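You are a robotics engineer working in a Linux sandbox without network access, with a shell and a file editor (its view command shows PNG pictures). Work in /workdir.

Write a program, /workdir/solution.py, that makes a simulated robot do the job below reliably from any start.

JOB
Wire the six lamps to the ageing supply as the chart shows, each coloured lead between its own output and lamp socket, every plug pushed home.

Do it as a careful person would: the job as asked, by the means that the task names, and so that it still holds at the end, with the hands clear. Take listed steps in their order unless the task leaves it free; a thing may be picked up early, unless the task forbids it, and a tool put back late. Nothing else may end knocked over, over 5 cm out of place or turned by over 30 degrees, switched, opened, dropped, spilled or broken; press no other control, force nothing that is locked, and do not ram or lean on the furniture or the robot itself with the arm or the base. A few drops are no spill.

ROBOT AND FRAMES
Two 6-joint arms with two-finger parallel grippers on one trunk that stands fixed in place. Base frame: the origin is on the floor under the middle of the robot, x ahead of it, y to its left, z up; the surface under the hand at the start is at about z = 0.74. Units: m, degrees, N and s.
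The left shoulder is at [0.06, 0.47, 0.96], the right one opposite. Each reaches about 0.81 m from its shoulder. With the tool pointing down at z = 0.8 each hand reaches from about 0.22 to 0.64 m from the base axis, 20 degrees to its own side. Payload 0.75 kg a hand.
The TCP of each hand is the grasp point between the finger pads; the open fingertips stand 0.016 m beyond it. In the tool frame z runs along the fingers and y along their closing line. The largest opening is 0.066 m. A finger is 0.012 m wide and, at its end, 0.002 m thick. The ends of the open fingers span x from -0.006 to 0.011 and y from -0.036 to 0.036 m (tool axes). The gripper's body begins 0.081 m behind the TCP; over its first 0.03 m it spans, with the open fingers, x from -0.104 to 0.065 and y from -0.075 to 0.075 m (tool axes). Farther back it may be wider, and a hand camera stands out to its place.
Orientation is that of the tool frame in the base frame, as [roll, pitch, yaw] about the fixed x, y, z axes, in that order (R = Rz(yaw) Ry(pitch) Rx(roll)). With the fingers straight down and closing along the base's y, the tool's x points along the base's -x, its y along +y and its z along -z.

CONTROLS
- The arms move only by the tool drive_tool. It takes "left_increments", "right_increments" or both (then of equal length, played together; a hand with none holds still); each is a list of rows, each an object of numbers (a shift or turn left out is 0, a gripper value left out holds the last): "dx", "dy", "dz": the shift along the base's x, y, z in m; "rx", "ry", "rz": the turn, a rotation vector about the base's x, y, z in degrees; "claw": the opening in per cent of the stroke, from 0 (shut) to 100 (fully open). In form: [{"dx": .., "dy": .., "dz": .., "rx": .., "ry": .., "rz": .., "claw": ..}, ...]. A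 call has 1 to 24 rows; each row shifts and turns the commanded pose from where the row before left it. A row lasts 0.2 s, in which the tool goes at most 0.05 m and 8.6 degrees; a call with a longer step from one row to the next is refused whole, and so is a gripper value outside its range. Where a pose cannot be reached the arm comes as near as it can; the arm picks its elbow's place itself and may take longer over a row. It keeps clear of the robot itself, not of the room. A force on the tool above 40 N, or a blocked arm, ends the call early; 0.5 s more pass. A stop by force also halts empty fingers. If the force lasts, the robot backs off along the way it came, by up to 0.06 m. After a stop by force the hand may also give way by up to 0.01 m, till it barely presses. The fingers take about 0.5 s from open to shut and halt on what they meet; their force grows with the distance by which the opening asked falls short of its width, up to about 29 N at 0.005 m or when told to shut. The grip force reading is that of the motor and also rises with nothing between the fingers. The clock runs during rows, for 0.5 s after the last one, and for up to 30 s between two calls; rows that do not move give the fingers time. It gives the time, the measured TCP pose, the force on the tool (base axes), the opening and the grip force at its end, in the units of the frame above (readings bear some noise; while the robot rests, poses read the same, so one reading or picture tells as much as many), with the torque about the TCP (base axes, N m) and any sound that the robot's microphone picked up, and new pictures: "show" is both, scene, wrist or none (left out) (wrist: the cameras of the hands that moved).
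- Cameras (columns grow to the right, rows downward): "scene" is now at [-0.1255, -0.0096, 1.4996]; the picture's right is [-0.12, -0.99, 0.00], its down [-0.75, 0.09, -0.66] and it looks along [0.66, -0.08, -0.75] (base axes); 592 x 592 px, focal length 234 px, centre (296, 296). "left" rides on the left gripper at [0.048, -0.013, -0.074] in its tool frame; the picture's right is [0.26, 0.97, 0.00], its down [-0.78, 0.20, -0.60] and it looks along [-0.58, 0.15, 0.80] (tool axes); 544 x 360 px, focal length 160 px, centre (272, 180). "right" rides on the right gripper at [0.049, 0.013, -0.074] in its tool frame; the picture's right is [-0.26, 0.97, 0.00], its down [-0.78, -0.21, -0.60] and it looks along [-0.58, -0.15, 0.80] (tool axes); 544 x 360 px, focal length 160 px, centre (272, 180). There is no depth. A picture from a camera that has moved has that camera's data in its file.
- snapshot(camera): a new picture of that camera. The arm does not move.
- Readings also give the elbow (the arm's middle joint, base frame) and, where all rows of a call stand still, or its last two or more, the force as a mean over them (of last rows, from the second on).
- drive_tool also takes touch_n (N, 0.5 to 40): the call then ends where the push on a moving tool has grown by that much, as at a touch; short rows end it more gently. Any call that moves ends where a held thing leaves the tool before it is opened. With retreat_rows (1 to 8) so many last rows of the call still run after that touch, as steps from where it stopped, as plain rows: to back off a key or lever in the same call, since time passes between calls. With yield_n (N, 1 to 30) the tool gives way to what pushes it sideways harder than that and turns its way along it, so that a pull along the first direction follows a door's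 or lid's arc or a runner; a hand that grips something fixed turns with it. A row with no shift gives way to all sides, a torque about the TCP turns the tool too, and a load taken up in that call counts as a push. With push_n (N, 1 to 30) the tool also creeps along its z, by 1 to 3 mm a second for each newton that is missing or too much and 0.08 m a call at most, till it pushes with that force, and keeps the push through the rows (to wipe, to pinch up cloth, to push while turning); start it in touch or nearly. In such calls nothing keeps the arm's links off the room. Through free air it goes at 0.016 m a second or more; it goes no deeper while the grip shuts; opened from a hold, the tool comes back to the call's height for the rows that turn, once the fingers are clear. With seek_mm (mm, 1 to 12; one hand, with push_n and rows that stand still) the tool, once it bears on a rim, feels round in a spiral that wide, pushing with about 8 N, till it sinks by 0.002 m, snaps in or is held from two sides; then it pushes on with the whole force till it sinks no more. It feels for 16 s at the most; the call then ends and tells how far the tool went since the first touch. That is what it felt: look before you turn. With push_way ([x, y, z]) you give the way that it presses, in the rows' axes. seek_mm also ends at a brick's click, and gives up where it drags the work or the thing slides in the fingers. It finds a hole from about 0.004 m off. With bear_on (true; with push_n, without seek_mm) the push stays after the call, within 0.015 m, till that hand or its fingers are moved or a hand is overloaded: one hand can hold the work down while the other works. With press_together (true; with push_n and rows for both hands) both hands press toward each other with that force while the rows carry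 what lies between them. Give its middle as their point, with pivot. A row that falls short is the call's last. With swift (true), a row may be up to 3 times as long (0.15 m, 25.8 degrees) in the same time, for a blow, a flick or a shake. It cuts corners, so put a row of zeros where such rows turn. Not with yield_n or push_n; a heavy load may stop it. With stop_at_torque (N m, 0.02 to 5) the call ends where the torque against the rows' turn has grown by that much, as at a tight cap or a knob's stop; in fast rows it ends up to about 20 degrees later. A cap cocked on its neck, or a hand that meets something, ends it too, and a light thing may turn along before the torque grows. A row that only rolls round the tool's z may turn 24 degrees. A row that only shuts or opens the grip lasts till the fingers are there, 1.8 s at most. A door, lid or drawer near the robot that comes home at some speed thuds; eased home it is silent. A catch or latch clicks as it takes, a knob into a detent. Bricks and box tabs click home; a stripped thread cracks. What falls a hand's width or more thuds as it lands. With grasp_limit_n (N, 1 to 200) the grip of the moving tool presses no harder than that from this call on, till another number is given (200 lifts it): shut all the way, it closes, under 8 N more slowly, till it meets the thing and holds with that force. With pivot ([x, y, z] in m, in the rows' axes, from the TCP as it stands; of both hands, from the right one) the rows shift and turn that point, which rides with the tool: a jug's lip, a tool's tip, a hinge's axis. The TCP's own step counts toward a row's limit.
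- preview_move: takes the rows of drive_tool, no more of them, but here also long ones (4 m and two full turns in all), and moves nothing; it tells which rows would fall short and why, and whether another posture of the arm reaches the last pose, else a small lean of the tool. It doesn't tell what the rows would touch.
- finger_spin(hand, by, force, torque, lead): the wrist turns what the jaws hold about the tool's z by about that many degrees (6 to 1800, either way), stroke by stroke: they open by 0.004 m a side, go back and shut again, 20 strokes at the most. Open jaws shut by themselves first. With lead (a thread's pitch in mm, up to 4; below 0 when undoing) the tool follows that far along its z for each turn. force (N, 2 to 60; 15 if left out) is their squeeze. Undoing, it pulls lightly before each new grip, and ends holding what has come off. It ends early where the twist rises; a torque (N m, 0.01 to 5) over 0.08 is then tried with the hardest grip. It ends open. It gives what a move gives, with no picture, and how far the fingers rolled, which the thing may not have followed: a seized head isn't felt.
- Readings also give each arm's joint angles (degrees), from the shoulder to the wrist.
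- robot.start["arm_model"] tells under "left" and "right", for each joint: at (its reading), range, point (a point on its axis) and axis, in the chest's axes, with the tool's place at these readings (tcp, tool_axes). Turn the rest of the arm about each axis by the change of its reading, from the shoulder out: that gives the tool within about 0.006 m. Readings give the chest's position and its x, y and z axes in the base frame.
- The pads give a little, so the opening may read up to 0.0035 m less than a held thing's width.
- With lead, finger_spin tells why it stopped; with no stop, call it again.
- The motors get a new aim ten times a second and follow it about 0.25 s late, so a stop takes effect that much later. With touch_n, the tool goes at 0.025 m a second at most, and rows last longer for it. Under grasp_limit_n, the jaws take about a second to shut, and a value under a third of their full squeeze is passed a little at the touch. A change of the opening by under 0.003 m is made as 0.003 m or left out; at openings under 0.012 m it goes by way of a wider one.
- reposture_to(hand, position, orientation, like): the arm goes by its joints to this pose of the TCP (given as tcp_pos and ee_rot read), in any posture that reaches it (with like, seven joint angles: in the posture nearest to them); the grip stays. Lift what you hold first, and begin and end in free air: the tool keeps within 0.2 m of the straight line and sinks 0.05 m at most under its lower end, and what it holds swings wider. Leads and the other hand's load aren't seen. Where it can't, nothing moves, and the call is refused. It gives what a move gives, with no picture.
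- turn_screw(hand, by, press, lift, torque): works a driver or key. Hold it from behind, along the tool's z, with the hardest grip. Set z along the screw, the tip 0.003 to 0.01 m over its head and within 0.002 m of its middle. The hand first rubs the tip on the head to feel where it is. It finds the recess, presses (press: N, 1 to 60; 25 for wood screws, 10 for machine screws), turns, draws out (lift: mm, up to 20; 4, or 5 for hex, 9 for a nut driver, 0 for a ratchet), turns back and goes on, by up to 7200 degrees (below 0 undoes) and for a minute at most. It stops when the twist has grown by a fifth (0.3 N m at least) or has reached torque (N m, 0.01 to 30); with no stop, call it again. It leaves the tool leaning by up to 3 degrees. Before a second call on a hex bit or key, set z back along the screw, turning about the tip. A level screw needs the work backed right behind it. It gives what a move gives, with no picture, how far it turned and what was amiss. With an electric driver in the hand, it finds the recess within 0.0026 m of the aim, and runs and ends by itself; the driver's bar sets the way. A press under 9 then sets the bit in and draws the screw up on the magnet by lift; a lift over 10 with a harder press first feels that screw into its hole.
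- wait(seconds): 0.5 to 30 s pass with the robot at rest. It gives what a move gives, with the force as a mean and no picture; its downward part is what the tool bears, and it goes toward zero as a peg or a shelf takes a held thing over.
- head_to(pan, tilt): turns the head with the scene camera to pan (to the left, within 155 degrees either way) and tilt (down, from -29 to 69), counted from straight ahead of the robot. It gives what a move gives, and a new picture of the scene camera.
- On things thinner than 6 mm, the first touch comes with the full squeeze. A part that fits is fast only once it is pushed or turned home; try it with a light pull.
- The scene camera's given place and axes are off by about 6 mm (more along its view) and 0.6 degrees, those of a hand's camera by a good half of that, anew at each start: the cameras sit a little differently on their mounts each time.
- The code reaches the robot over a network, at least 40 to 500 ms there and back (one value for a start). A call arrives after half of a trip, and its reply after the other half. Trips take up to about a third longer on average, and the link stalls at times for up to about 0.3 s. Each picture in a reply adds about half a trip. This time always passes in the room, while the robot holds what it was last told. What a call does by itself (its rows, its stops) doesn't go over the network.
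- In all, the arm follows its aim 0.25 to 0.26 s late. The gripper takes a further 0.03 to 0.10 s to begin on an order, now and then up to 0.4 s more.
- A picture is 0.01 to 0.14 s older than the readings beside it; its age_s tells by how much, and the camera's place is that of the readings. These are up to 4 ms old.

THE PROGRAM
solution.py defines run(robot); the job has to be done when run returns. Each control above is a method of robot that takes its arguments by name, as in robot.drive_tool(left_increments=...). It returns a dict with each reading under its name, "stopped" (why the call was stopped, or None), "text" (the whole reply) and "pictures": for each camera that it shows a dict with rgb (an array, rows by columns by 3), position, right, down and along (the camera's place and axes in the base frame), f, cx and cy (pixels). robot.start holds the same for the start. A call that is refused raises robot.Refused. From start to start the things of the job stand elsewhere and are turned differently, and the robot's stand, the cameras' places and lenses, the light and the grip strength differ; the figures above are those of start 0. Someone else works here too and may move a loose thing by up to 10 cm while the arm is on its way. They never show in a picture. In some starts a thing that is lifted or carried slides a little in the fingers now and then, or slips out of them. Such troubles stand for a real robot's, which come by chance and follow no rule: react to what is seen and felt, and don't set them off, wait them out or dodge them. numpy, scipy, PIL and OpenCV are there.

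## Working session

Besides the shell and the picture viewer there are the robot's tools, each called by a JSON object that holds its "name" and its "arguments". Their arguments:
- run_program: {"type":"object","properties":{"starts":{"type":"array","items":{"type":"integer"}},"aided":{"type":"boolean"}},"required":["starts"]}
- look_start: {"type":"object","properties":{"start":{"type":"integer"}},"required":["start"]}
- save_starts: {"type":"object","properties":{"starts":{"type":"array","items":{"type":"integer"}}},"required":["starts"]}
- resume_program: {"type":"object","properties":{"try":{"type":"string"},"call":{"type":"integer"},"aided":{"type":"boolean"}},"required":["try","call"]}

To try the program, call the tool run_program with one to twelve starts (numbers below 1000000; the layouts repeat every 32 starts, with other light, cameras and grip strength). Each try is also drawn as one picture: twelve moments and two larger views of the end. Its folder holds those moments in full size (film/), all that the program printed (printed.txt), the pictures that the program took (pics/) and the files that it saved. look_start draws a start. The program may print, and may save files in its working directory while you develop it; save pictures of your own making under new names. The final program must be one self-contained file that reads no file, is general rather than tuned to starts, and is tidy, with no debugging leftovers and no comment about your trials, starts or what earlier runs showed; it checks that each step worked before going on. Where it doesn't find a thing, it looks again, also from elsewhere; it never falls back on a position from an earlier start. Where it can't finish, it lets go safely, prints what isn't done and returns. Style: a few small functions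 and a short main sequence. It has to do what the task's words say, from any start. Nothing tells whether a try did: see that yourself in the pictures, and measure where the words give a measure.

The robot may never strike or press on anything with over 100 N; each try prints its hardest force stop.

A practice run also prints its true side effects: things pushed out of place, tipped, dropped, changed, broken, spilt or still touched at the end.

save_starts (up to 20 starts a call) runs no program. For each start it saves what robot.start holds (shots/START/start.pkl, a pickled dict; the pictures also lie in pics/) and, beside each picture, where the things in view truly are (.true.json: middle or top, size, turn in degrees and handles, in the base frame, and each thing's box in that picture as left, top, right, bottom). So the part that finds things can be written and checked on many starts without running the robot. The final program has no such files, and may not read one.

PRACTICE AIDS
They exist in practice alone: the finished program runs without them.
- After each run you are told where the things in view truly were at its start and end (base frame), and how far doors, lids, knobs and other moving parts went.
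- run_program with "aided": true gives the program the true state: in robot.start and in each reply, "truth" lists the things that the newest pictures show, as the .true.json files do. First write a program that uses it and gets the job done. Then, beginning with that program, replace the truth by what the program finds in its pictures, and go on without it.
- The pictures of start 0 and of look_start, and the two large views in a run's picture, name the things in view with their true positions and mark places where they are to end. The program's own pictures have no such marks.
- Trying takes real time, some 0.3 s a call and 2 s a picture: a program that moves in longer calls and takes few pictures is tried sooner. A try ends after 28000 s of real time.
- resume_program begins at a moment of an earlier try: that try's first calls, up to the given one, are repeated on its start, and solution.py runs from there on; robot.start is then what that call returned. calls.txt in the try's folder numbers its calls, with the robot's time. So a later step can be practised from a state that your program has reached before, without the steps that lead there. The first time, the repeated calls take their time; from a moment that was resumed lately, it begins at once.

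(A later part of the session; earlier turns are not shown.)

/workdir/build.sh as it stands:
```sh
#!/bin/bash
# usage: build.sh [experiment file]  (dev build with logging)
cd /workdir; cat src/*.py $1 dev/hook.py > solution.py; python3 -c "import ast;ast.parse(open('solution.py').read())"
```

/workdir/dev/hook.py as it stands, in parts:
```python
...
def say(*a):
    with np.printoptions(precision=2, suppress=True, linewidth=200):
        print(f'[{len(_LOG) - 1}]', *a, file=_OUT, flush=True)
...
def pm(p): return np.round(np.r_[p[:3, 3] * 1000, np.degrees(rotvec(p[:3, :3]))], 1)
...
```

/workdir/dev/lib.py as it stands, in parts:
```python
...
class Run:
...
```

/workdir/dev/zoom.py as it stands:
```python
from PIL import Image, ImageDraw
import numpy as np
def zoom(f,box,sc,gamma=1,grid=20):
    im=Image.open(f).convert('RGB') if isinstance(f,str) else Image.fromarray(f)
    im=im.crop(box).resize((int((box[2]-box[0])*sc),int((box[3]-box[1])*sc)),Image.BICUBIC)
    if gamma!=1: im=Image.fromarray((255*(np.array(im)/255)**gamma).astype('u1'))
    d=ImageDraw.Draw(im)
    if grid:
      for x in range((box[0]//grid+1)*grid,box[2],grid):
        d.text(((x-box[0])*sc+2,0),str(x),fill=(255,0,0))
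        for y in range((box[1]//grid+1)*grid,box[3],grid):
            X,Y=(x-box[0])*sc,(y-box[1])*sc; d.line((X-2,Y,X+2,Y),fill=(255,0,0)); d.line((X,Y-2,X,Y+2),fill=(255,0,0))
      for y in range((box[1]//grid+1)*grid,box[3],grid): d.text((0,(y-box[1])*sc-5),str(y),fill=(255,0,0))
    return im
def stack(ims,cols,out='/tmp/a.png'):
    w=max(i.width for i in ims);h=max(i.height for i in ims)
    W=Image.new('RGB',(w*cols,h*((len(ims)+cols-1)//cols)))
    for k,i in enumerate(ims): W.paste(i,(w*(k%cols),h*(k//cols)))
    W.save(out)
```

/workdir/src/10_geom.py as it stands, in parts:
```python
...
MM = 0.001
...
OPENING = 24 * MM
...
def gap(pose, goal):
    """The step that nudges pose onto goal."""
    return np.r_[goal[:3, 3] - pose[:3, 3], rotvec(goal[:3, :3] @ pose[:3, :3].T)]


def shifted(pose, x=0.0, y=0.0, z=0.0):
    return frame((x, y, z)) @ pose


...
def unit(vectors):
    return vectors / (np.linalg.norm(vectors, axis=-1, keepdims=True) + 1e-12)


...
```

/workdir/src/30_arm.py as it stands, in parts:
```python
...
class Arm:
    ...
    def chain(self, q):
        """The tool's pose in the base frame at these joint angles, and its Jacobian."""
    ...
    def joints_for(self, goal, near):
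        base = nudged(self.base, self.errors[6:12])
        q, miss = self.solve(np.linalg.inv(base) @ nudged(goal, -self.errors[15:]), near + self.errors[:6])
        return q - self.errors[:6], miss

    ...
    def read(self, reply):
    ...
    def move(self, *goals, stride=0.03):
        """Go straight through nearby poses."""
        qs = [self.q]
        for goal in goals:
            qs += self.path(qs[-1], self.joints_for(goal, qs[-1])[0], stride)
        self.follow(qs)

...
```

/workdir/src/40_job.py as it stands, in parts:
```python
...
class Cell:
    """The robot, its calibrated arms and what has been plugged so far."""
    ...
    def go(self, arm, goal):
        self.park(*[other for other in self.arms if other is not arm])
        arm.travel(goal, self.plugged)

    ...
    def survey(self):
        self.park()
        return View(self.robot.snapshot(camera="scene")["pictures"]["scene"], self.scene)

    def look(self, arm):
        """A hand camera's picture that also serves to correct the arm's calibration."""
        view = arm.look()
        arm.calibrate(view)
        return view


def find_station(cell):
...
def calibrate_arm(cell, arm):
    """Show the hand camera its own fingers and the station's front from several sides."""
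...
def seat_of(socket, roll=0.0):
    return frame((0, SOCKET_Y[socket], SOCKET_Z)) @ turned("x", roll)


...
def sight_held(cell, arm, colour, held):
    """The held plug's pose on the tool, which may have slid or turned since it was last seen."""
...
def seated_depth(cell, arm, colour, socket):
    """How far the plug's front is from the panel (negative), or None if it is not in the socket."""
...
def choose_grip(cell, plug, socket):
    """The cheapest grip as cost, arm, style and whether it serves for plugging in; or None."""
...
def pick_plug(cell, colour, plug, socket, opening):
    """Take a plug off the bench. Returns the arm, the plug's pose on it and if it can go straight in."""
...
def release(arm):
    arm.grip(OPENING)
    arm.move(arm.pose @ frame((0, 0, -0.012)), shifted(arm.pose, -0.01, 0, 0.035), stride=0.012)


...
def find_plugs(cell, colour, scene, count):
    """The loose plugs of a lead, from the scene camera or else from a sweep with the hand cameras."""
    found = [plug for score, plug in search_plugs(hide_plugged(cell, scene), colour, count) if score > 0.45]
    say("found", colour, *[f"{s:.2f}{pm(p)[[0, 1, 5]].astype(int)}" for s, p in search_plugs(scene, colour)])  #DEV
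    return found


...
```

View /tmp/b.png

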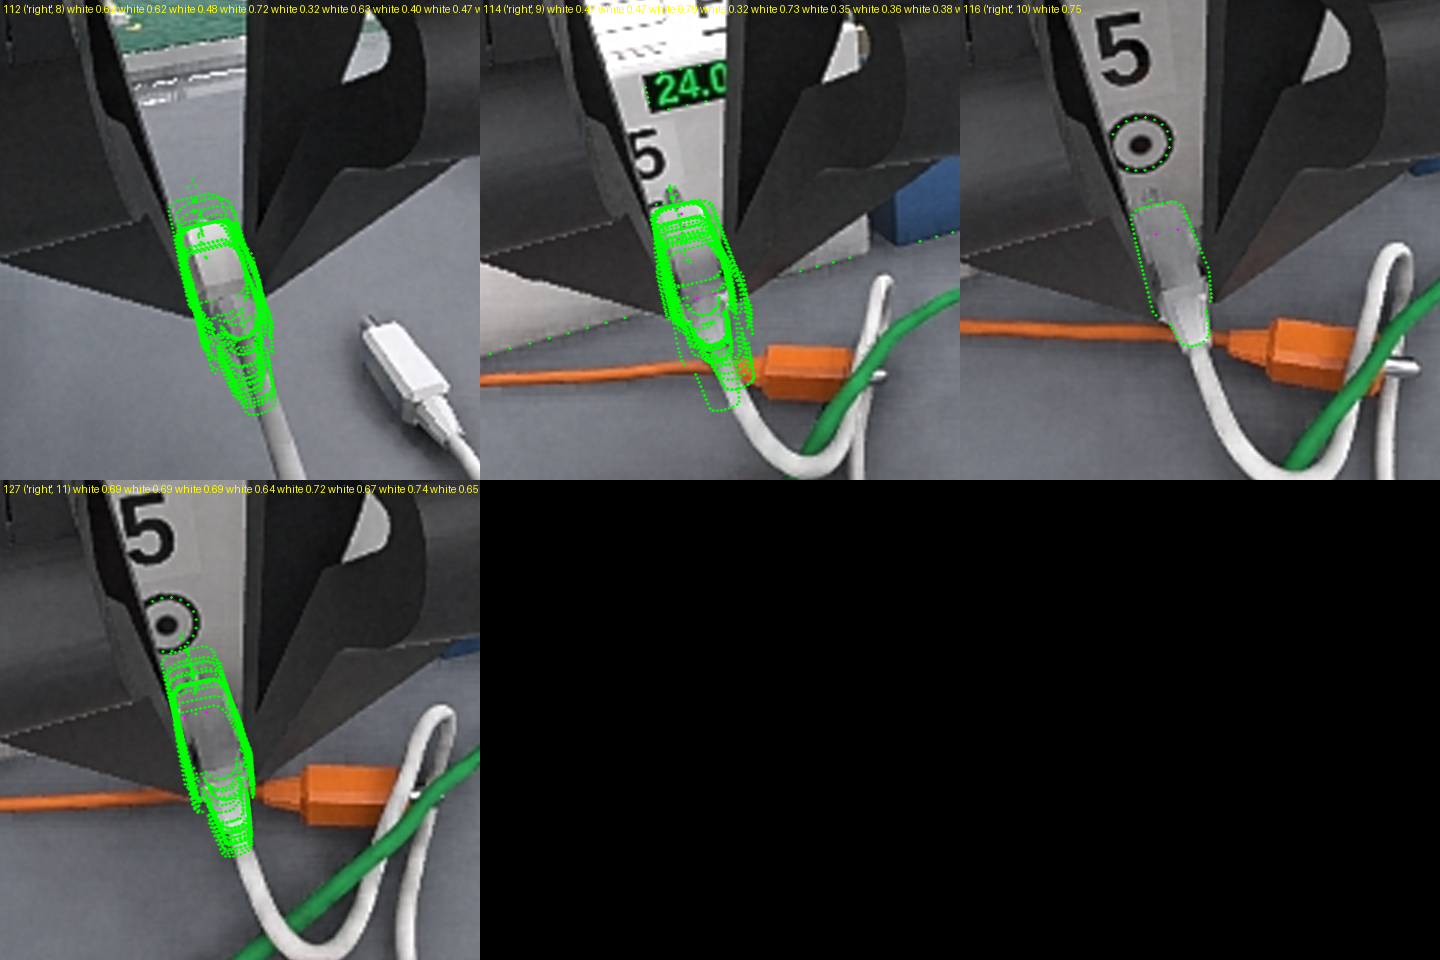

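View /tmp/a.png

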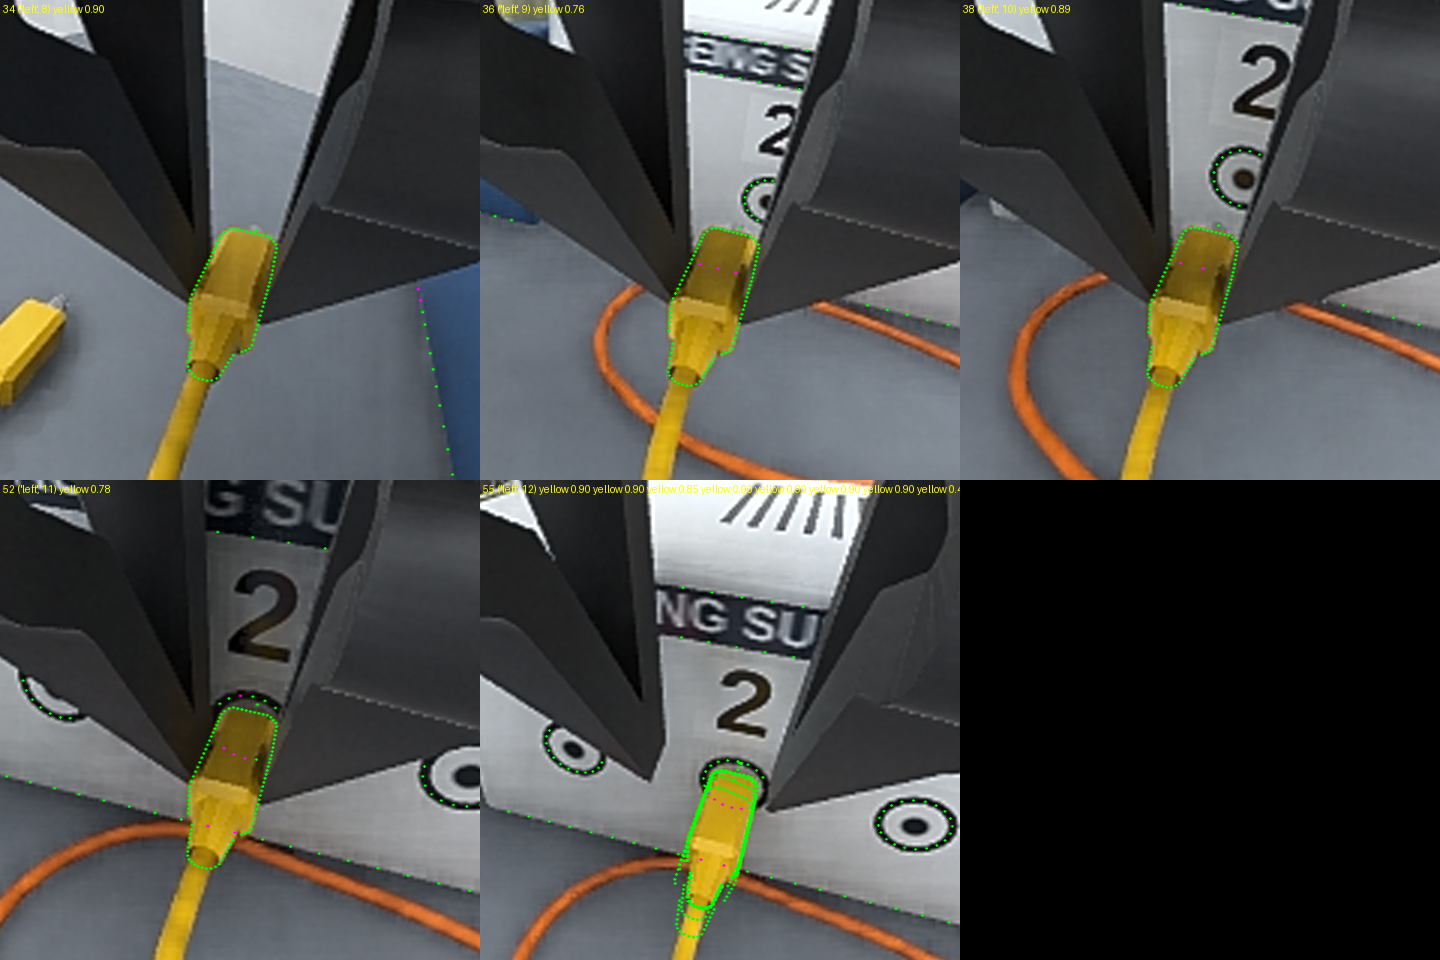

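```bash
cd /workdir && grep -l seek_mm runs/*/calls.txt exp/* src_v0/* 2>/dev/null; grep -h seek_mm runs/*/calls.txt | cut -c1-300 | head; ls exp; for r in runs/*; do echo $r $(wc -l < $r/calls.txt) ; done; grep -h -A12 seek exp/* | head -60
```

```text
common.py
e1.py
e2.py
e3.py
e4.py
e5.py
runs/003_start3
runs/004_start0 42
runs/005_start0 197
runs/006_start0 231
runs/007_start0 91
runs/008_start0 60
runs/009_start0 192
runs/010_start0 141
runs/011_start0 294
runs/012_start1 8
runs/013_start1 818bash: runs/003_start3/calls.txt: No such file or directory
```

```bash
cd /workdir && grep -v " cal \| settle\| near" runs/013_start1/dev.txt | sed -n 165,420p | cut -c1-130 | grep -v "push [369] " | head -170
```

```text
[321] closed [-0.12 -0.36  0.26] 0.0169 [-0.7  0.   3.9]
[321] TROUBLE the fingers hold 17 mm
[323] ===== red 1 0
[325] found red 1.04[-212  151   90] 0.92[-130  178   82] 0.47[-133  -66   15] 0.46[-132  -44  -82]
[325] pick left (0, 25, 0) True [-130.3  178.9    6.5    0.     0.    82.5]
[328] sight 0.78[-132.4  178.4    6.3   -1.3   -1.7   85.8]
[330] sight 0.75[-132.6  178.9    6.4    1.7   -1.1   85.8]
[333] closed [-0.62  0.01 -0.43] 0.012 [ 3.4 -4.7  6.5]
[335] held [-0.6 -0.2  1.1 -0.8 -3.5  0.4] 0.72 at [-134.8  177.1   53.5    2.8   -3.2   85.8]
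[337] held [-0.9  0.   0.9 -1.3 -3.   1.1] 0.8 at [-69.7 127.1  62.3  -0.2   2.8   0.8]
[339] held [-1.2 -0.1  1.2 -1.5 -2.8  1. ] 0.8 at [-35.4 125.8  40.6  -1.1   0.2   0.4]
[349] push 12 [-5.4 -1.1 -0.3  0.4 -0.4 -0.5] [-21.5   6.2   4. ]
[350] push 15 [-1.6 -0.9  0.3  0.6 -0.9 -1.1] [-21.1   2.3   1.8]
[351] push 15 [-1.3 -1.3  0.2  0.6 -0.6 -0.7] [-33.1  12.3   5.9]
[353] held [-1.  -0.1  2.  -0.6 -6.6  0.4] 0.9 at [ -1.9 124.3  39.    1.3  -4.5  -0.6]
[356] seated 1 [-1.5 -0.2  0.2  0.8 -0.7  0.3] 0.95
[356] ===== red B 0
[358] found red 1.00[-214  152   82] 0.59[ -70  113 -157] 0.55[-85  96  67] 0.43[-177  -39  -60]
[358] pick left (0, 25, 0) True [-214.3  152.9    6.5    0.     0.    82.5]
[361] sight 0.94[-214.1  154.5    5.8   -0.8   -2.    85. ]
[363] sight 0.94[-214.4  155.     5.2    1.4   -0.3   85.3]
[366] closed [-0.56  0.12  0.25] 0.012 [-0.7  2.6  3.4]
[368] held [-0.  -0.3 -0.6  1.3  0.2 -0.4] 0.92 at [-216.1  154.8   51.9    1.5    0.9   85.4]
[370] held [ 0.1 -0.4 -0.5  1.   0.4 -0.2] 0.85 at [-70.2 319.5  67.7  -0.    2.2  -0.1]
[372] held [ 0.2 -0.3 -0.4  0.2 -0.7 -0.1] 0.87 at [-39.  320.2  37.3  -1.6  -0.9   0.4]
[382] push 12 [-3.  -1.   0.7  0.3 -0.4 -1. ] [-15.5  -0.1   2.1]
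[383] push 12 [-1.8 -0.9  0.5  0.1 -0.3 -0.6] [-23.4   3.4   3.9]
[384] push 12 [-1.6 -1.   0.4  0.3 -0.1 -0.6] [-28.9   4.4   8. ]
[385] push 15 [-1.4 -1.2  0.3  0.3 -0.  -0.4] [-33.1   4.7  11.1]
[387] held [-0.8 -0.3  0.6  0.1 -1.6  0.5] 0.84 at [ -3.  319.8  39.8   0.5  -1.    0.4]
[391] push 12 [-2.8 -0.8  1.5  0.3  0.2 -0.1] [-29.3   3.9  13.1]
[393] held [-1.  -0.3  0.9 -0.2 -2.2  0.5] 0.71 at [ -3.2 319.8  40.1   0.   -0.4  -0.1]
[397] push 12 [-2.9 -0.8  1.8  0.3  0.  -0.2] [-24.4   2.3  11.9]
[398] push 15 [-2.8 -0.9  1.7  0.4  0.  -0.2] [-33.1   3.6  11.3]
[400] held [-0.6 -0.2  0.8 -0.4 -3.4  0.5] 0.76 at [ -2.8 319.9  39.9   0.1  -1.3  -0.3]
[402] held [ 0.8 -0.2  0.2 -0.  -5.9 -0.2] 0.8 at [-43.1 322.8  36.4   0.3  -2.6  -0.9]
[404] held [ 0.3 -0.3  0.3  0.3 -3.7  0. ] 0.78 at [-36.  318.7  39.1   0.6   2.1   0.2]
[415] push 12 [-1.1 -0.6  0.6  0.3  0.3 -0.3] [-32.    5.5  14.1]
[417] held [-0.5 -0.5  1.2  0.5 -4.7 -0.2] 0.71 at [ -2.3 319.8  39.7   0.7  -0.7  -0.4]
[421] push 12 [-1.9 -0.8  0.8  0.4  0.3 -0.2] [-27.6   3.8  14.2]
[422] push 15 [-1.8 -0.8  0.7  0.6  0.2 -0.4] [-32.8   5.3  12.7]
[424] held [-1.1 -0.7  1.7  1.2 -5.3 -0.4] 0.71 at [ -2.5 319.6  39.6   1.4  -0.4  -0.6]
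[428] push 12 [-2.1 -0.9  0.8  0.3  0.2 -0.3] [-29.4   4.9  14.3]
[430] held [-1.5 -0.6  2.4  0.9 -6.5 -0.2] 0.78 at [ -2.9 319.9  39.7   0.2  -1.    0. ]
[432] held [-1.7 -0.8  2.3  2.1 -5.  -0.2] 0.78 at [-42.3 320.3  37.8   1.2   1.2  -0.2]
[434] held [-1.4 -0.7  2.2  2.3 -6.2 -0.3] 0.75 at [-36.8 318.7  39.9   0.4  -1.   -0.2]
[444] push 12 [-2.7 -0.9  0.2  0.1 -0.5 -1. ] [-19.2   1.5   2.4]
[445] push 12 [-2.3 -1.   0.1  0.2 -0.1 -0.9] [-29.1   4.3   7.1]
[446] push 15 [-2.  -1.  -0.   0.3 -0.1 -0.8] [-33.4   4.8   8.9]
[448] held [-1.8 -0.6  2.6  1.4 -6.6 -0.1] 0.76 at [ -3.  319.7  40.   -0.5  -0.4  -0.6]
[452] push 12 [-2.6 -0.9  0.2  0.2  0.2 -0.7] [-28.2   3.   10.2]
[453] push 15 [-2.5 -1.   0.2  0.3  0.1 -0.7] [-31.1   3.1  10.3]
[455] held [-1.8 -0.6  2.6  1.  -7.  -0.1] 0.78 at [ -2.7 319.7  39.9  -0.1  -0.2  -0.6]
[459] push 12 [-2.6 -0.9  0.2  0.2  0.3 -0.6] [-26.7   2.8  11.3]
[460] push 15 [-2.4 -0.8  0.1  0.3  0.2 -0.5] [-30.4   2.3  12.5]
[462] held [-2.2 -0.6  2.7  0.9 -6.2  0.2] 0.9 at [ -2.9 319.8  40.    0.4   1.1  -0.3]
[464] held [-1.8 -0.6  2.5  1.7 -6.8  0. ] 0.84 at [-41.6 321.9  38.4   0.8  -0.8  -0.3]
[466] held [-1.7 -0.6  2.5  1.6 -7.1 -0.1] 0.74 at [-36.5 320.4  39.3  -0.4  -0.7  -0.5]
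[477] push 12 [-2.4 -2.4  1.1 -0.  -0.3 -0.3] [-20.7   1.8   4.1]
[478] push 12 [-2.1 -2.4  1.   0.1 -0.  -0.4] [-29.7   4.2   8.9]
[479] push 15 [-2.  -2.5  0.7  0.2  0.1 -0.6] [-35.8   5.2  11.6]
[481] held [-1.9 -0.6  3.1  1.  -8.9 -0.1] 0.83 at [ -2.6 319.6  39.6  -0.4  -1.7  -0.3]
[485] push 12 [-2.2 -2.6  1.5  0.1  0.1 -0.4] [-27.6   2.6  11.7]
[486] push 15 [-2.  -2.7  1.4  0.1  0.1 -0.5] [-33.5   4.2  10.5]
[488] held [-1.9 -0.5  3.1  0.5 -8.6  0.1] 0.86 at [ -2.4 319.6  39.7  -0.3   0.5  -0.2]
[492] push 12 [-2.1 -2.5  1.3  0.1  0.2 -0.4] [-31.    3.1  11.9]
[494] held [-1.9 -0.4  3.2  0.3 -9.1  0.3] 0.91 at [ -2.3 319.7  39.6  -0.1  -0.3  -0. ]
[496] held [-1.3 -0.5  2.8  0.6 -9.4 -0.1] 0.77 at [-43.  323.5  38.3   0.3  -0.7  -0.2]
[496] TROUBLE the red plug has slid in the fingers
[499] ===== red B 1
[501] found red 1.06[-80 340  52] 0.50[-210  211   45] 0.50[-25 131   7] 0.49[-183  225 -127]
[501] pick left (0, 25, 0) True [-80.1 340.3   6.5   0.    0.   52.5]
[504] sight 0.97[-82.6 338.4   6.3   1.6   1.1  48. ]
[506] sight 0.88[-82.1 338.7   5.9   1.   -0.3  47.6]
[509] closed [-0.03  0.44 -1.07] 0.012 [-0.2  1.2  5. ]
[511] held [ 0.1  0.1 -1.8 -1.   2.   1.1] 0.81 at [-83.6 336.8  52.4  -1.4   2.   48.1]
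[513] held [ 0.4  0.1 -1.9 -0.8  1.3  1.1] 0.87 at [-68.8 322.1  65.1  -0.4  -0.    0.4]
[515] held [-0.3 -0.  -1.5 -0.7  1.6  1. ] 0.75 at [-37.7 320.6  36.7  -0.1   0.3   0.1]
[525] held [ 0.1 -0.1 -0.9 -0.4 -1.9  0.4] 0.79 at [-42.8 321.2  38.9   0.4  -3.5  -0.4]
[527] held [ 0.6 -0.1 -1.1 -0.7 -2.5  0.2] 0.79 at [-37.7 319.1  37.8  -0.5  -0.7  -0.1]
[539] push 12 [-0.4 -0.3 -0.2  0.4  0.3  0. ] [-32.2   6.3  12. ]
[541] held [-0.2 -0.2  0.  -1.6 -4.6  0.1] 0.81 at [ -1.8 320.   39.6  -0.3  -1.7  -0. ]
[544] seated B [-0.3  0.   0.1 -2.5 -0.2  0. ] 0.94
[544] ===== orange 6 0
[546] found orange 0.93[-141  -90 -127] 0.90[ -68 -115 -120] 0.55[-157  262 -135] 0.52[-112  309   45]
[546] pick right (180, 25, 0) False [ -68.5 -115.3    6.5   -0.    -0.  -120. ]
[549] sight 0.77[-143.3  -93.4    6.7   -1.1    2.6 -129.6] 0.61[ -69.2 -113.8    6.1   -5.2   -0.5 -121. ]
[551] sight 0.79[-143.4  -93.3    6.3   -0.4    1.9 -129.8]
[551] TROUBLE the orange plug has moved
[553] ===== orange 6 1
[555] found orange 0.92[-141  -90 -127] 0.90[ -68 -115 -120] 0.55[-153  266 -135] 0.49[-97 130 -37]
[555] pick right (180, 25, 0) False [ -68.5 -115.3    6.5   -0.    -0.  -120. ]
[558] sight 0.67[ -68.9 -113.7    5.7   -6.1   -0.7 -121.4]
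[560] sight 0.77[-143.4  -93.8    6.9   -0.7    1.2 -129.5]
[560] TROUBLE the orange plug has moved
[562] ===== orange 6 2
[564] found orange 0.91[-141  -90 -127] 0.90[ -68 -115 -120] 0.54[-157  262 -135] 0.51[-112  309   45]
[564] pick right (180, 25, 0) False [ -68.5 -115.3    6.5   -0.    -0.  -120. ]
[567] sight 0.70[ -69.2 -114.1    6.2   -7.5   -1.1 -121.3]
[569] sight 0.77[-143.5  -93.7    6.6   -0.6    1.8 -129.6]
[569] TROUBLE the orange plug has moved
[571] ===== orange 6 3
[573] found orange 0.90[-141  -90 -127] 0.89[ -68 -113 -120] 0.54[-114  305   45] 0.51[-157  257 -127]
[573] pick right (180, 25, 0) False [ -68.5 -113.3    6.5   -0.    -0.  -120. ]
[576] sight 0.68[-140.5  -91.1    8.    -6.6   -6.4 -124. ] 0.68[ -69.1 -114.2    6.1   -6.4   -1.6 -120.9]
[578] sight 0.77[-143.4  -93.6    6.7   -0.2    1.1 -129.6]
[578] TROUBLE the orange plug has moved
[580] ===== orange 6 4
[582] found orange 0.92[-141  -90 -127] 0.90[ -68 -113 -120] 0.53[-157  262 -135] 0.50[-112  309   45]
[582] pick right (180, 25, 0) False [ -68.5 -113.3    6.5   -0.    -0.  -120. ]
[585] sight 0.78[-143.4  -93.6    7.    -0.8    2.2 -129.5] 0.63[ -69.2 -114.     6.    -7.     0.3 -121.2]
[587] sight 0.76[-143.5  -93.5    6.4   -0.3    2.1 -129.8]
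[587] TROUBLE the orange plug has moved
[589] ===== orange 6 5
[591] found orange 0.92[-141  -90 -127] 0.90[ -68 -115 -120] 0.52[-114  305   45] 0.50[-157  257 -127]
[591] pick right (180, 25, 0) False [ -68.5 -115.3    6.5   -0.    -0.  -120. ]
[594] sight 0.66[ -69.2 -114.1    6.1   -7.4   -1.4 -121.2] 0.65[-140.6  -91.7    8.6   -3.6  -12.4 -123.1]
[596] sight 0.79[ -72.3 -118.5    6.2   -0.7    1.  -121.6] 0.79[-143.5  -93.5    6.5   -0.4    2.1 -129.8]
[599] closed [-0.83  0.79 -0.35] 0.0119 [ 0.7 -0.3  5.3]
[601] held [ -23.4   -0.1   -0.4   -1.8   -1.2 -178. ] 0.78 at [ -73.7 -119.7   49.8   -1.7   -1.7 -119.7]
[601] lay down [-0.2  -0.13  0.  ] False
[606] ===== orange 6 6
[609] found orange 1.02[-186 -136  -52] 1.01[-131  -98  -67] 0.55[-114  307   45] 0.52[-157  257 -127]
[609] pick right (0, 25, 0) True [-131.   -98.     6.5    0.     0.   -67.5]
[612] sight 0.93[-186.7 -135.     6.5    1.7    1.4  -56.3] 0.93[-132.4  -98.1    6.5    1.9   -5.2  -73.4]
[614] sight 0.92[-132.7  -99.2    5.6   -0.8   -3.4  -74.4] 0.91[-187.1 -136.3    5.5    0.8    0.8  -55.7]
[618] closed [-0.03  0.12 -0.4 ] 0.0119 [ 8.2 14.3  0.2]
[620] held [-0.3 -0.2 -1.5  2.   0.5  0.1] 0.82 at [-134.5  -99.8   50.8    1.    -0.8  -74. ]
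[622] held [-0.6 -0.1 -1.6  0.5  0.7  0.2] 0.83 at [ -72.3 -124.1   65.3   -1.5    2.3   -0.1]
[624] held [-0.4 -0.1 -1.5  0.  -0.2  0.3] 0.76 at [ -36.3 -126.3   40.     0.1   -0.8   -0. ]
[635] push 12 [-1.3  0.5 -0.1 -0.6 -0.8  0.8] [-18.9  -5.   -0.5]
[636] push 12 [-1.   0.6 -0.3 -0.7 -0.6  0.6] [-26.8 -10.9   3.6]
[637] push 15 [-1.   1.  -0.3 -0.9 -0.3  0.7] [-31.5 -11.8   3.2]
[639] held [-0.3 -0.3 -1.1  0.5 -2.1  0.1] 0.83 at [  -1.3 -124.6   39.    -0.3   -2.2   -0.1]
[642] seated 6 [-0.7 -0.   0.1  0.1 -0.7 -0.3] 0.94
[642] ===== orange E 0
[644] found orange 1.00[-188 -186  -82] 0.54[-157  262 -135] 0.53[-112  309   45] 0.50[-173  -96 -112]
[644] pick right (0, 25, 0) True [-188.3 -186.9    6.5    0.     0.   -82.5]
[647] sight 0.96[-187.6 -185.1    6.2    3.3    2.4  -84.6]
[649] sight 0.93[-187.6 -186.3    4.8    2.5    2.5  -84.8]
[652] closed [ 0.42  0.51 -0.32] 0.0119 [-5.  -6.9  3.4]
[654] held [ 0.2 -0.3 -1.4  0.2  0.3  0.3] 0.79 at [-188.7 -187.2   52.2   -0.4    0.4  -84.2]
[656] held [ 0.1 -0.   0.1 -0.4 -6.7  0.8] 0.77 at [ -70.8 -319.    68.8   -0.6   -5.2    0.6]
[658] held [-0.1 -0.   0.4 -0.  -8.3  0.8] 0.79 at [ -38.4 -320.4   35.7    0.8   -1.2   -0.3]
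[669] push 12 [-1.8  0.7  0.8 -0.   0.   0.4] [-22.8  -3.2   3. ]
[670] push 12 [-1.7  0.8  0.7 -0.1  0.3  0.5] [-28.8  -4.9   6.8]
[671] push 15 [-1.6  0.8  0.5 -0.1  0.4  0.2] [-29.5  -3.9   6.2]
[673] held [-0.5 -0.1  1.1  0.4 -9.8  0.6] 0.84 at [  -1.9 -320.    39.9    0.2   -1.1    0. ]
[676] seated E [-0.2 -0.1  0.1  2.3 -0.3 -0.1] 0.95
[676] ===== blue 4 0
[678] found blue 0.98[-256  347   90] 0.93[-207  354   97] 0.38[-252  283  -82] 0.37[-185  359   37]
[678] pick left (0, 25, 0) True [-207.7  354.9    6.5    0.     0.    97.5]
[681] sight 0.95[-255.3  347.1    5.9   -4.5   -2.2   91.6] 0.93[-207.6  355.1    4.6    0.6    1.    96.9]
[683] sight 0.96[-255.5  347.2    5.3   -2.    -0.6   91.4] 0.94[-207.6  354.9    5.     0.8   -2.2   96.7]
[686] closed [ 0.84 -0.09  1.07] 0.0119 [-0.3 -0.4  2.8]
[688] held [ 0.8  0.2 -0.2 -1.1 -1.3  0.8] 0.89 at [-208.4  354.4   54.6    0.4   -1.6   97.3]
[690] held [ 0.4  0.1 -0.3 -0.7 -0.3  0.9] 0.79 at [-71.9 -21.7  53.3  -9.2   2.5   0.4]
[692] held [-0.   0.  -0.  -0.5 -0.2  0.9] 0.85 at [-34.4 -22.   38.1  -9.5   0.3  -0.3]
[702] push 12 [-1.5 -0.5  0.5  0.5 -0.8 -0.9] [-19.    7.5  -1.2]
[703] push 12 [-0.7 -0.8  0.3  0.6 -0.6 -0.5] [-27.5  16.5   2.9]
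[705] held [ 0.1 -0.1  0.3  0.1 -1.7  0.3] 0.87 at [ -1.  -24.9  38.7  -8.9  -2.   -0.7]
[708] seated 4 [-0.8  0.2  0.1 -5.1 -0.7 -0.3] 0.94
[708] ===== blue C 0
[710] found blue 0.95[-251  312  105] 0.41[-31 -25 -15] 0.35[-228   51  157] 0.34[-224  141  -82]
[710] pick left (0, 25, 0) True [-251.4  312.6    6.5    0.     0.   105. ]
[713] sight 0.94[-252.1  315.5    4.7   -0.9    3.2  103.6]
[715] sight 0.93[-251.9  315.1    5.2    1.7    1.4  103.2]
[718] closed [ 0.72  1.25 -0.  ] 0.012 [-3.   5.1  4.1]
[720] held [ 1.3  0.1 -0.5  0.4 -1.   1.1] 0.87 at [-253.3  313.9   56.     1.2    0.   104.4]
[722] held [ 1.4  0.1 -0.5  0.3 -1.2  1.2] 0.92 at [-71.4 227.1  60.    0.1   1.5   0. ]
```

```bash
cd /workdir/dev && cat > t16.py <<'E'
from lib import *
R=Run(13)
keys=set()
for n,kw,r in R.log: keys|=set(r)
print(keys)
print(R.log[49][2]['text'][:1500])
import re,collections
c=collections.Counter()
for i,(n,kw,r) in enumerate(R.log):
    t=r.get('text','')
    for w in ('sound','click','thud','snap'):
        if w in t.lower(): c[w]+=1
print(c)
print([t for t in R.log[38][2]['truth'] if 'yellow' in str(t)])
E
python3 t16.py; cat ../runs/013_start1/printed.txt | tail -5; ls ../runs/013_start1
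```

```text
{'stopped', 'text', 'arm_model', 'left_wrist_torque', 'left_finger_force', "left joints allow a turn about the tool's z of", 'right_contact_force', 'right_finger_force', 'left_contact_force', 'pictures', 'left_ee_rot', 'right_wrist_torque', 'right_elbow', 'left_mean force', 'left_grip_width', 'right_grip_width', 'taken', 'left_elbow', 'left_joint angles', 'head pan, tilt', 'right_tcp_pos', 'right_mean force', 'chest axes', 'chest position', "right joints allow a turn about the tool's z of", 'left_tcp_pos', 'right_ee_rot', 'truth', 'clock', 'heard', 'right_joint angles'}
clock: 70.4
left_tcp_pos: [0.4744, 0.0817, 0.7946]
left_ee_rot: [178.0, 19.0, 179.4]
left_contact_force: [-18.6, 2.3, -1.0]
left_wrist_torque: [0.03, 0.43, -0.04]
left_grip_width: 0.0119
left_finger_force: 28.6
left_joint angles: [48.5, 47.1, 0.0, 70.2, -19.4, 52.9, 58.6]
left_elbow: [0.233, 0.275, 1.1211]
right_tcp_pos: [0.3586, -0.4971, 1.0092]
right_ee_rot: [175.2, 0.0, -179.5]
right_contact_force: [2.8, 0.5, -0.6]
right_wrist_torque: [-0.02, 0.0, 0.0]
right_grip_width: 0.0659
right_finger_force: 0.1
right_joint angles: [-8.3, -9.8, 0.0, 110.9, 4.8, 79.7, -9.8]
right_elbow: [0.0671, -0.471, 1.2659]
left joints allow a turn about the tool's z of: [230.0, -110.0]
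chest position: [-0.0001, 0.0, 0.96]
chest axes: [[1.0, 0.0, 0.0002], [0.0, 1.0, 0.0001], [-0.0002, -0.0001, 1.0]]
head pan, tilt: [0.0, 49.9]
heard: snap
Counter({'snap': 14})
[{'name': 'yellow lead', 'centre': [0.363, 0.077, 0.748], 'corners': [[0.329, 0.005, 0.742], [0.373, -0.027, 0.742], [0.368, 0.242, 0.746], [0.368, 0.242, 0.746]], 'top_z': 0.778}, {'name': 'yellow plug', 'centre': [0.366, 0.269, 0.746], 'size': [0.013, 0.013, 0.038], 'yaw': 108.0, 'tilt': 90, 'foot_top_z': [0.74, 0.753]}, {'name': 'yellow plug', 'centre': [0.446, 0.077, 0.778], 'size': [0.013, 0.013, 0.038], 'yaw': -49.0, 'tilt': 91, 'foot_top_z': [0.772, 0.785]}]
orange lead, socket 6: the orange plug has moved
orange lead, socket 6: the orange plug has moved
orange lead, socket 6: the orange plug has moved
orange lead, socket 6: the orange plug has moved
plugged {'2': 'yellow', 'A': 'yellow', '1': 'red', 'B': 'red', '6': 'orange', 'E': 'orange', '4': 'blue', 'C': 'blue', '3': 'green', 'D': 'green'}
calls.txt
dev.txt
film
film.png
log.pkl
pics
printed.txt
solution.py
```

```bash
cd /workdir/dev && cat > t16.py <<'E'
from lib import *
for n in (9,10,11,13):
    R=Run(n)
    print(n,[(i,nm,r['heard']) for i,(nm,kw,r) in enumerate(R.log) if r.get('heard')], {repr(r.get('heard','absent')) for _,_,r in R.log}, {repr(r.get('taken'))[:60] for _,_,r in R.log[:8]})
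E
python3 t16.py; grep -E "^\[(49|93|350|382|41[1-5]|44[3-6]|47[6-9]|53[7-9]|635|669|702)\] push" ../runs/013_start1/dev.txt; grep -v " cal \| settle\| near" ../runs/013_start1/dev.txt | tail -62 | cut -c1-130 | grep -v "push [36] "
```

```text
9 [] {"'absent'"} {'None', "''"}
10 [] {"'absent'"} {'None', "''"}
11 [(94, 'drive_tool', 'snap'), (99, 'drive_tool', 'pop'), (142, 'drive_tool', 'snap'), (147, 'drive_tool', 'pop'), (244, 'drive_tool', 'snap'), (284, 'drive_tool', 'snap')] {"'absent'", "'pop'", "'snap'"} {'None', "''"}
13 [(49, 'drive_tool', 'snap'), (93, 'drive_tool', 'snap'), (350, 'drive_tool', 'snap'), (382, 'drive_tool', 'snap'), (401, 'drive_tool', 'pop'), (413, 'drive_tool', 'snap'), (431, 'drive_tool', 'pop'), (444, 'drive_tool', 'snap'), (463, 'drive_tool', 'pop'), (477, 'drive_tool', 'snap'), (495, 'drive_tool', 'pop'), (536, 'drive_tool', 'snap'), (635, 'drive_tool', 'snap'), (669, 'drive_tool', 'snap'), (702, 'drive_tool', 'snap'), (734, 'drive_tool', 'snap'), (777, 'drive_tool', 'snap'), (808, 'drive_tool', 'snap')] {"'absent'", "'pop'", "'snap'"} {'None', "''"}
[49] push 15 [-0.8 -1.   1.2  0.8 -0.6 -1.5] [-18.6   2.3  -1. ]
[93] push 12 [-1.3 -0.6  0.7  0.6 -0.3 -0.8] [-18.3   1.2   2.5]
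[350] push 15 [-1.6 -0.9  0.3  0.6 -0.9 -1.1] [-21.1   2.3   1.8]
[382] push 12 [-3.  -1.   0.7  0.3 -0.4 -1. ] [-15.5  -0.1   2.1]
[411] push 6 [-6.6 -0.4  0.6  0.3  0.1 -0.1] [-16.4   4.6   8.4]
[412] push 6 [-6.2 -0.5  0.6  0.3  0.2 -0.1] [-20.4   4.1   7.7]
[413] push 9 [-1.9 -0.2  0.9  0.2 -0.2 -0.4] [-16.1   2.1   4.3]
[414] push 9 [-1.3 -0.4  0.7  0.2  0.1 -0.3] [-26.8   5.4  10.6]
[415] push 12 [-1.1 -0.6  0.6  0.3  0.3 -0.3] [-32.    5.5  14.1]
[443] push 9 [-6.3 -1.1  0.1  0.2  0.  -0.6] [-19.5   3.    7. ]
[444] push 12 [-2.7 -0.9  0.2  0.1 -0.5 -1. ] [-19.2   1.5   2.4]
[445] push 12 [-2.3 -1.   0.1  0.2 -0.1 -0.9] [-29.1   4.3   7.1]
[446] push 15 [-2.  -1.  -0.   0.3 -0.1 -0.8] [-33.4   4.8   8.9]
[476] push 9 [-5.9 -2.4  0.9  0.   0.2 -0.3] [-24.1   2.2  10.4]
[477] push 12 [-2.4 -2.4  1.1 -0.  -0.3 -0.3] [-20.7   1.8   4.1]
[478] push 12 [-2.1 -2.4  1.   0.1 -0.  -0.4] [-29.7   4.2   8.9]
[479] push 15 [-2.  -2.5  0.7  0.2  0.1 -0.6] [-35.8   5.2  11.6]
[537] push 9 [-0.5 -0.2  0.   0.3  0.3 -0.1] [-27.5   7.1   9.5]
[538] push 9 [-0.5 -0.2  0.   0.3  0.4 -0.2] [-26.4   5.7   8.2]
[539] push 12 [-0.4 -0.3 -0.2  0.4  0.3  0. ] [-32.2   6.3  12. ]
[635] push 12 [-1.3  0.5 -0.1 -0.6 -0.8  0.8] [-18.9  -5.   -0.5]
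[669] push 12 [-1.8  0.7  0.8 -0.   0.   0.4] [-22.8  -3.2   3. ]
[702] push 12 [-1.5 -0.5  0.5  0.5 -0.8 -0.9] [-19.    7.5  -1.2]
[713] sight 0.94[-252.1  315.5    4.7   -0.9    3.2  103.6]
[715] sight 0.93[-251.9  315.1    5.2    1.7    1.4  103.2]
[718] closed [ 0.72  1.25 -0.  ] 0.012 [-3.   5.1  4.1]
[720] held [ 1.3  0.1 -0.5  0.4 -1.   1.1] 0.87 at [-253.3  313.9   56.     1.2    0.   104.4]
[722] held [ 1.4  0.1 -0.5  0.3 -1.2  1.2] 0.92 at [-71.4 227.1  60.    0.1   1.5   0. ]
[724] held [ 1.1  0.3 -0.4 -0.5 -0.9  1.5] 0.83 at [-37.  226.1  38.8  -0.8   0.3   0.8]
[731] push 9 [-7.3  0.1  0.3  0.  -0.2 -0.3] [-12.3   2.4   2.4]
[732] push 9 [-6.1  0.   0.1  0.  -0.3 -0.4] [-19.8   7.    4.5]
[733] push 9 [-6.  -0.   0.1  0.1 -0.2 -0.4] [-18.8   5.5   4.6]
[734] push 12 [-2.2  0.1  0.4  0.2 -0.3 -0.6] [-15.3   2.9  -0.5]
[735] push 12 [-1.6 -0.1  0.4  0.1 -0.1 -0.3] [-22.8   5.4   3. ]
[736] push 15 [-1.5 -0.3  0.2  0.2 -0.1 -0.3] [-29.7   7.6   5.3]
[738] held [ 1.  -0.1  0.5  0.1 -3.1  0.6] 0.92 at [ -2.2 225.8  39.4   0.5  -2.2  -0.8]
[741] push 9 [-1.7 -0.7  1.5  0.   0.1 -0.1] [-18.4   4.   10.6]
[742] push 12 [-1.7 -0.8  1.4  0.1  0.1 -0.1] [-21.3   2.2  10. ]
[743] push 15 [-1.6 -0.9  1.3  0.1 -0.  -0.1] [-27.1   4.8  10.5]
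[745] held [ 1.  -0.1  0.6  0.1 -4.2  0.3] 0.88 at [ -1.9 225.6  39.7  -0.   -1.1  -0.1]
[748] seated C [-0.3 -0.2  0.4  2.9  0.3  0.3] 0.93
[748] ===== green 3 0
[750] found green 0.90[ -63 -274 -105] 0.74[-109 -255  105] 0.43[-128 -277 -165] 0.39[ -35 -256   15]
[750] pick right (15, 25, 10) True [ -63.4 -274.6    6.5   -0.    -0.  -105. ]
[753] sight 0.93[ -62.8 -275.3    5.2    4.7   -1.1 -102.9] 0.70[-109.  -282.4    3.5    4.7    3.5 -105.2]
[755] sight 0.91[ -63.4 -275.7    4.6    4.4   -0.9 -103.8]
[759] closed [ 0.38 -0.48  1.25] 0.012 [1.8 2.6 0.9]
[761] held [ 3.6 -0.  -0.1  1.8  1.8  0.9] 0.78 at [ -61.5 -279.4   54.4    9.9   -7.2  -87.4]
[763] held [ 4.3  0.2 -0.4  1.2  0.7  1.5] 0.84 at [-66.4  21.8  58.    9.1   0.5   0.2]
[765] held [ 4.7  0.2 -0.6  1.4 -0.1  1.6] 0.82 at [-34.9  24.4  37.   10.3  -0.6  -0. ]
[775] push 9 [-4.9  0.8 -0.4 -0.5 -0.1  0.9] [-22.8 -15.2   1. ]
[776] push 9 [-4.6  0.8 -0.4 -0.6 -0.1  0.8] [-24.7 -16.7   2.4]
[777] push 12 [ 0.4  0.8  0.  -0.  -0.7  0.7] [-13.9   1.3   1.3]
[778] push 12 [ 0.5  0.9 -0.2 -0.3 -0.5  0.6] [-30.  -19.5   3.5]
[780] held [ 4.3  0.2 -0.4  1.6  1.1  1.3] 0.84 at [-0.5 25.8 38.4  9.8  0.6  0. ]
[783] seated 3 [-0.2 -0.2 -0.   5.   0.1  0.3] 0.94
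[783] ===== green D 0
[785] found green 0.91[ -94 -256  -82] 0.39[-120 -253 -157] 0.33[ -71  -52 -112] 0.33[-29  29  60]
[785] pick right (0, 25, 0) True [ -94.3 -256.9    6.5    0.     0.   -82.5]
[788] sight 0.70[ -96.2 -253.3    7.3    9.1   -2.6  -92.7]
[790] sight 0.81[ -96.8 -254.6    5.1    3.3    0.7  -94.3]
[792] closed [-0.33 -0.35 -0.99] 0.0119 [-4.6 -4.2  3.3]
[794] held [ 0.1 -0.3 -1.3  2.5  4.7 -0.3] 0.62 at [ -97.2 -255.6   55.     5.1    2.   -94.6]
[796] held [ 0.3 -0.2 -1.5  2.1  2.2 -0.2] 0.61 at [ -68.5 -227.5   61.9    0.1   -0.8    0.1]
[798] held [ 1.4 -0.2 -1.8  1.4 -0.2  0.7] 0.54 at [ -38.3 -224.1   39.1   -0.4   -2.2    0.8]
[808] push 9 [-1.3  0.4  0.4 -0.5 -0.1  0.8] [-17.1  -3.8   3.2]
[809] push 9 [-0.9  0.6  0.3 -0.3  0.2  0.3] [-24.7  -8.4   8. ]
[810] push 12 [-0.8  0.7  0.1 -0.3  0.1  0.1] [-28.2  -8.4   9.7]
[811] push 15 [-0.6  0.9 -0.1 -0.4  0.2  0.3] [-33.   -9.4  11.6]
[813] held [ 1.7 -0.1 -1.3  0.6 -3.2  1.4] 0.52 at [  -1.  -225.5   39.2   -1.1   -2.8    0.8]
[816] seated D [ 0.3 -0.   0.   1.6 -0.  -0.3] 0.72
```

```bash
cd /workdir
cat > exp/e6.py <<'E'

def run(robot):
    cell = Cell(robot)
    find_station(cell)
    for arm in cell.arms:
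        calibrate_arm(cell, arm)
    for colour, socket in (("yellow", "2"), ("white", "5")):
        scene = cell.survey()
        plugs = find_plugs(cell, colour, scene, 2)
        plugs.sort(key=lambda p: (choose_grip(cell, p, socket) or [99])[0])
        arm, held, direct = pick_plug(cell, colour, plugs[0], socket, OPENING)
        held0 = held
        cell.go(arm, shifted(seat_of(socket), -0.07, 0, 0.025) @ np.linalg.inv(held))
        for y, z in MM * np.array([(2.5, 0), (0, 2.5), (0, -2.5), (-3, -2), (0, 0)]):
            held = sight_held(cell, arm, colour, held) if colour != "white" else held0
            arm.move(shifted(seat_of(socket), -0.036, y, z) @ np.linalg.inv(held))
            h = sight_held(cell, arm, colour, held)
            held = h if colour != "white" else held0
            seat = shifted(seat_of(socket), 0, y, z)
            for x in (-0.024, -0.018, -0.014, -0.011):
                arm.move(shifted(seat, x) @ np.linalg.inv(held), stride=0.004)
                a = pm(np.linalg.inv(seat_of(socket)) @ arm.pose @ held)
                if x == -0.018:
                    arm.read(robot.wait(seconds=1.0))
                say("near", a, pm(np.linalg.inv(seat_of(socket)) @ arm.pose @ held))
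            way = gap(arm.chain(arm.q)[0], arm.chain(arm.joints_for(shifted(arm.pose, 0.01), arm.q)[0])[0])[:3]
            t = arm.reply["clock"]
            r = robot.drive_tool(**{arm.name + "_increments": [{}] * 4}, push_n=15, seek_mm=5, push_way=unit(way).tolist())
            arm.read(r)
            say("SEEK", y, z, r.get("heard"), r["stopped"], round(r["clock"] - t, 1), pm(np.linalg.inv(seat_of(socket)) @ arm.pose @ held), arm.force, r["text"].split("head pan")[-1][20:400])
            arm.lag = np.zeros(6)
            cell.look(arm)
            try:
                if y or z:
                    arm.move(shifted(arm.pose, -0.045), stride=0.01)
                    say("out", arm.reply.get("heard"))
                else:
                    release(arm)
                    seated_depth(cell, arm, colour, socket)
            except Trouble as t:
                say("trouble", t)
E
./build.sh exp/e6.py
```

```text
(no output)
```

{"name": "run_program", "arguments": {"starts": [2,3], "aided": true}}

```text
start 2: the program ran to its end; ended at 145 s after 71 calls; force stops 1, the hardest at 40 N; side effects: wj yellow lead a is still touched; picture: runs/014_start2/film.png
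truly, at the start (base frame, m): red lead middle [0.37, 0.046, 0.743]; red plug middle [0.305, 0.168, 0.747], turned -72.0 degrees; red plug middle [0.352, 0.184, 0.746], turned 47.0 degrees; yellow lead middle [0.318, 0.204, 0.744]; yellow plug middle [0.321, 0.343, 0.746], turned -118.0 degrees; yellow plug middle [0.369, 0.332, 0.746], turned -138.0 degrees; green lead middle [0.386, -0.338, 0.743]; green plug middle [0.395, -0.433, 0.746], turned 108.0 degrees; green plug middle [0.437, -0.459, 0.746], turned -165.0 degrees; blue lead middle [0.31, 0.3, 0.743]; blue plug middle [0.29, 0.432, 0.746], turned -52.0 degrees; blue plug middle [0.34, 0.44, 0.746], turned 99.0 degrees; white lead middle [0.434, -0.205, 0.743]; white plug middle [0.406, -0.341, 0.746], turned 76.0 degrees; white plug middle [0.456, -0.342, 0.746], turned -70.0 degrees; orange lead middle [0.498, 0.197, 0.743]
truly, at the end (base frame, m): red lead middle [0.374, 0.044, 0.743]; red plug middle [0.308, 0.165, 0.747], turned -69.0 degrees; red plug middle [0.36, 0.183, 0.746], turned -68.0 degrees; yellow lead middle [0.359, 0.166, 0.77]; yellow plug middle [0.483, 0.121, 0.785], turned 175.0 degrees; yellow plug middle [0.364, 0.328, 0.746], turned 0.0 degrees; green lead middle [0.386, -0.338, 0.743]; green plug middle [0.395, -0.433, 0.746], turned 108.0 degrees; green plug middle [0.437, -0.459, 0.746], turned -165.0 degrees; blue lead middle [0.31, 0.299, 0.743]; blue plug middle [0.29, 0.432, 0.746], turned -49.0 degrees; blue plug middle [0.34, 0.439, 0.746], turned -108.0 degrees; white lead middle [0.434, -0.205, 0.743]; white plug middle [0.406, -0.341, 0.746], turned 76.0 degrees; white plug middle [0.456, -0.342, 0.746], turned -70.0 degrees; orange lead middle [0.498, 0.197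, 0.743]
Traceback (most recent call last):
  File "solution.py", line 1223, in run
    _run(spy)
    ~~~~^^^^^
  File "solution.py", line 1156, in run
    held = sight_held(cell, arm, colour, held) if colour != "white" else held0
           ~~~~~~~~~~^^^^^^^^^^^^^^^^^^^^^^^^^
  File "solution.py", line 820, in sight_held
    raise Trouble(f"the {colour} plug is not held properly")
<run_path>.Trouble: the yellow plug is not held properly

start 3: the program ran to its end; ended at 138 s after 70 calls; force stops 2, the hardest at 40 N; side effects: wj yellow lead a is still touched; picture: runs/014_start3/film.png
truly, at the start (base frame, m): red lead middle [0.383, 0.044, 0.743]; red plug middle [0.284, 0.141, 0.747], turned -92.0 degrees; red plug middle [0.325, 0.17, 0.747], turned 123.0 degrees; yellow lead middle [0.399, 0.206, 0.743]; yellow plug middle [0.386, 0.324, 0.746], turned -116.0 degrees; yellow plug middle [0.434, 0.339, 0.746], turned -93.0 degrees; green lead middle [0.343, -0.202, 0.743]; green plug middle [0.283, -0.327, 0.747], turned -105.0 degrees; green plug middle [0.331, -0.341, 0.746], turned -66.0 degrees; blue lead middle [0.26, 0.2, 0.743]; blue plug middle [0.272, 0.301, 0.746], turned -163.0 degrees; blue plug middle [0.321, 0.29, 0.746], turned -174.0 degrees; white lead middle [0.266, -0.267, 0.743]; white plug middle [0.264, -0.406, 0.746], turned -118.0 degrees; white plug middle [0.313, -0.398, 0.746], turned 58.0 degrees; orange lead middle [0.38, -0.002, 0.744]
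truly, at the end (base frame, m): red lead middle [0.381, 0.042, 0.743]; red plug middle [0.283, 0.14, 0.747], turned -71.0 degrees; red plug middle [0.314, 0.161, 0.747], turned 37.0 degrees; yellow lead middle [0.379, 0.154, 0.769]; yellow plug middle [0.431, 0.071, 0.78], turned 176.0 degrees; yellow plug middle [0.429, 0.315, 0.746], turned 174.0 degrees; green lead middle [0.343, -0.202, 0.743]; green plug middle [0.283, -0.327, 0.747], turned -105.0 degrees; green plug middle [0.331, -0.341, 0.746], turned -66.0 degrees; blue lead middle [0.26, 0.2, 0.743]; blue plug middle [0.272, 0.301, 0.746], turned -102.0 degrees; blue plug middle [0.321, 0.29, 0.746], turned -58.0 degrees; white lead middle [0.266, -0.267, 0.743]; white plug middle [0.264, -0.406, 0.746], turned -118.0 degrees; white plug middle [0.313, -0.398, 0.746], turned 58.0 degrees; orange lead middle [0.38, -0.002, 0.744]
Traceback (most recent call last):
  File "solution.py", line 1223, in run
    _run(spy)
    ~~~~^^^^^
  File "solution.py", line 1156, in run
    held = sight_held(cell, arm, colour, held) if colour != "white" else held0
           ~~~~~~~~~~^^^^^^^^^^^^^^^^^^^^^^^^^
  File "solution.py", line 820, in sight_held
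    raise Trouble(f"the {colour} plug is not held properly")
<run_path>.Trouble: the yellow plug is not held properly
```

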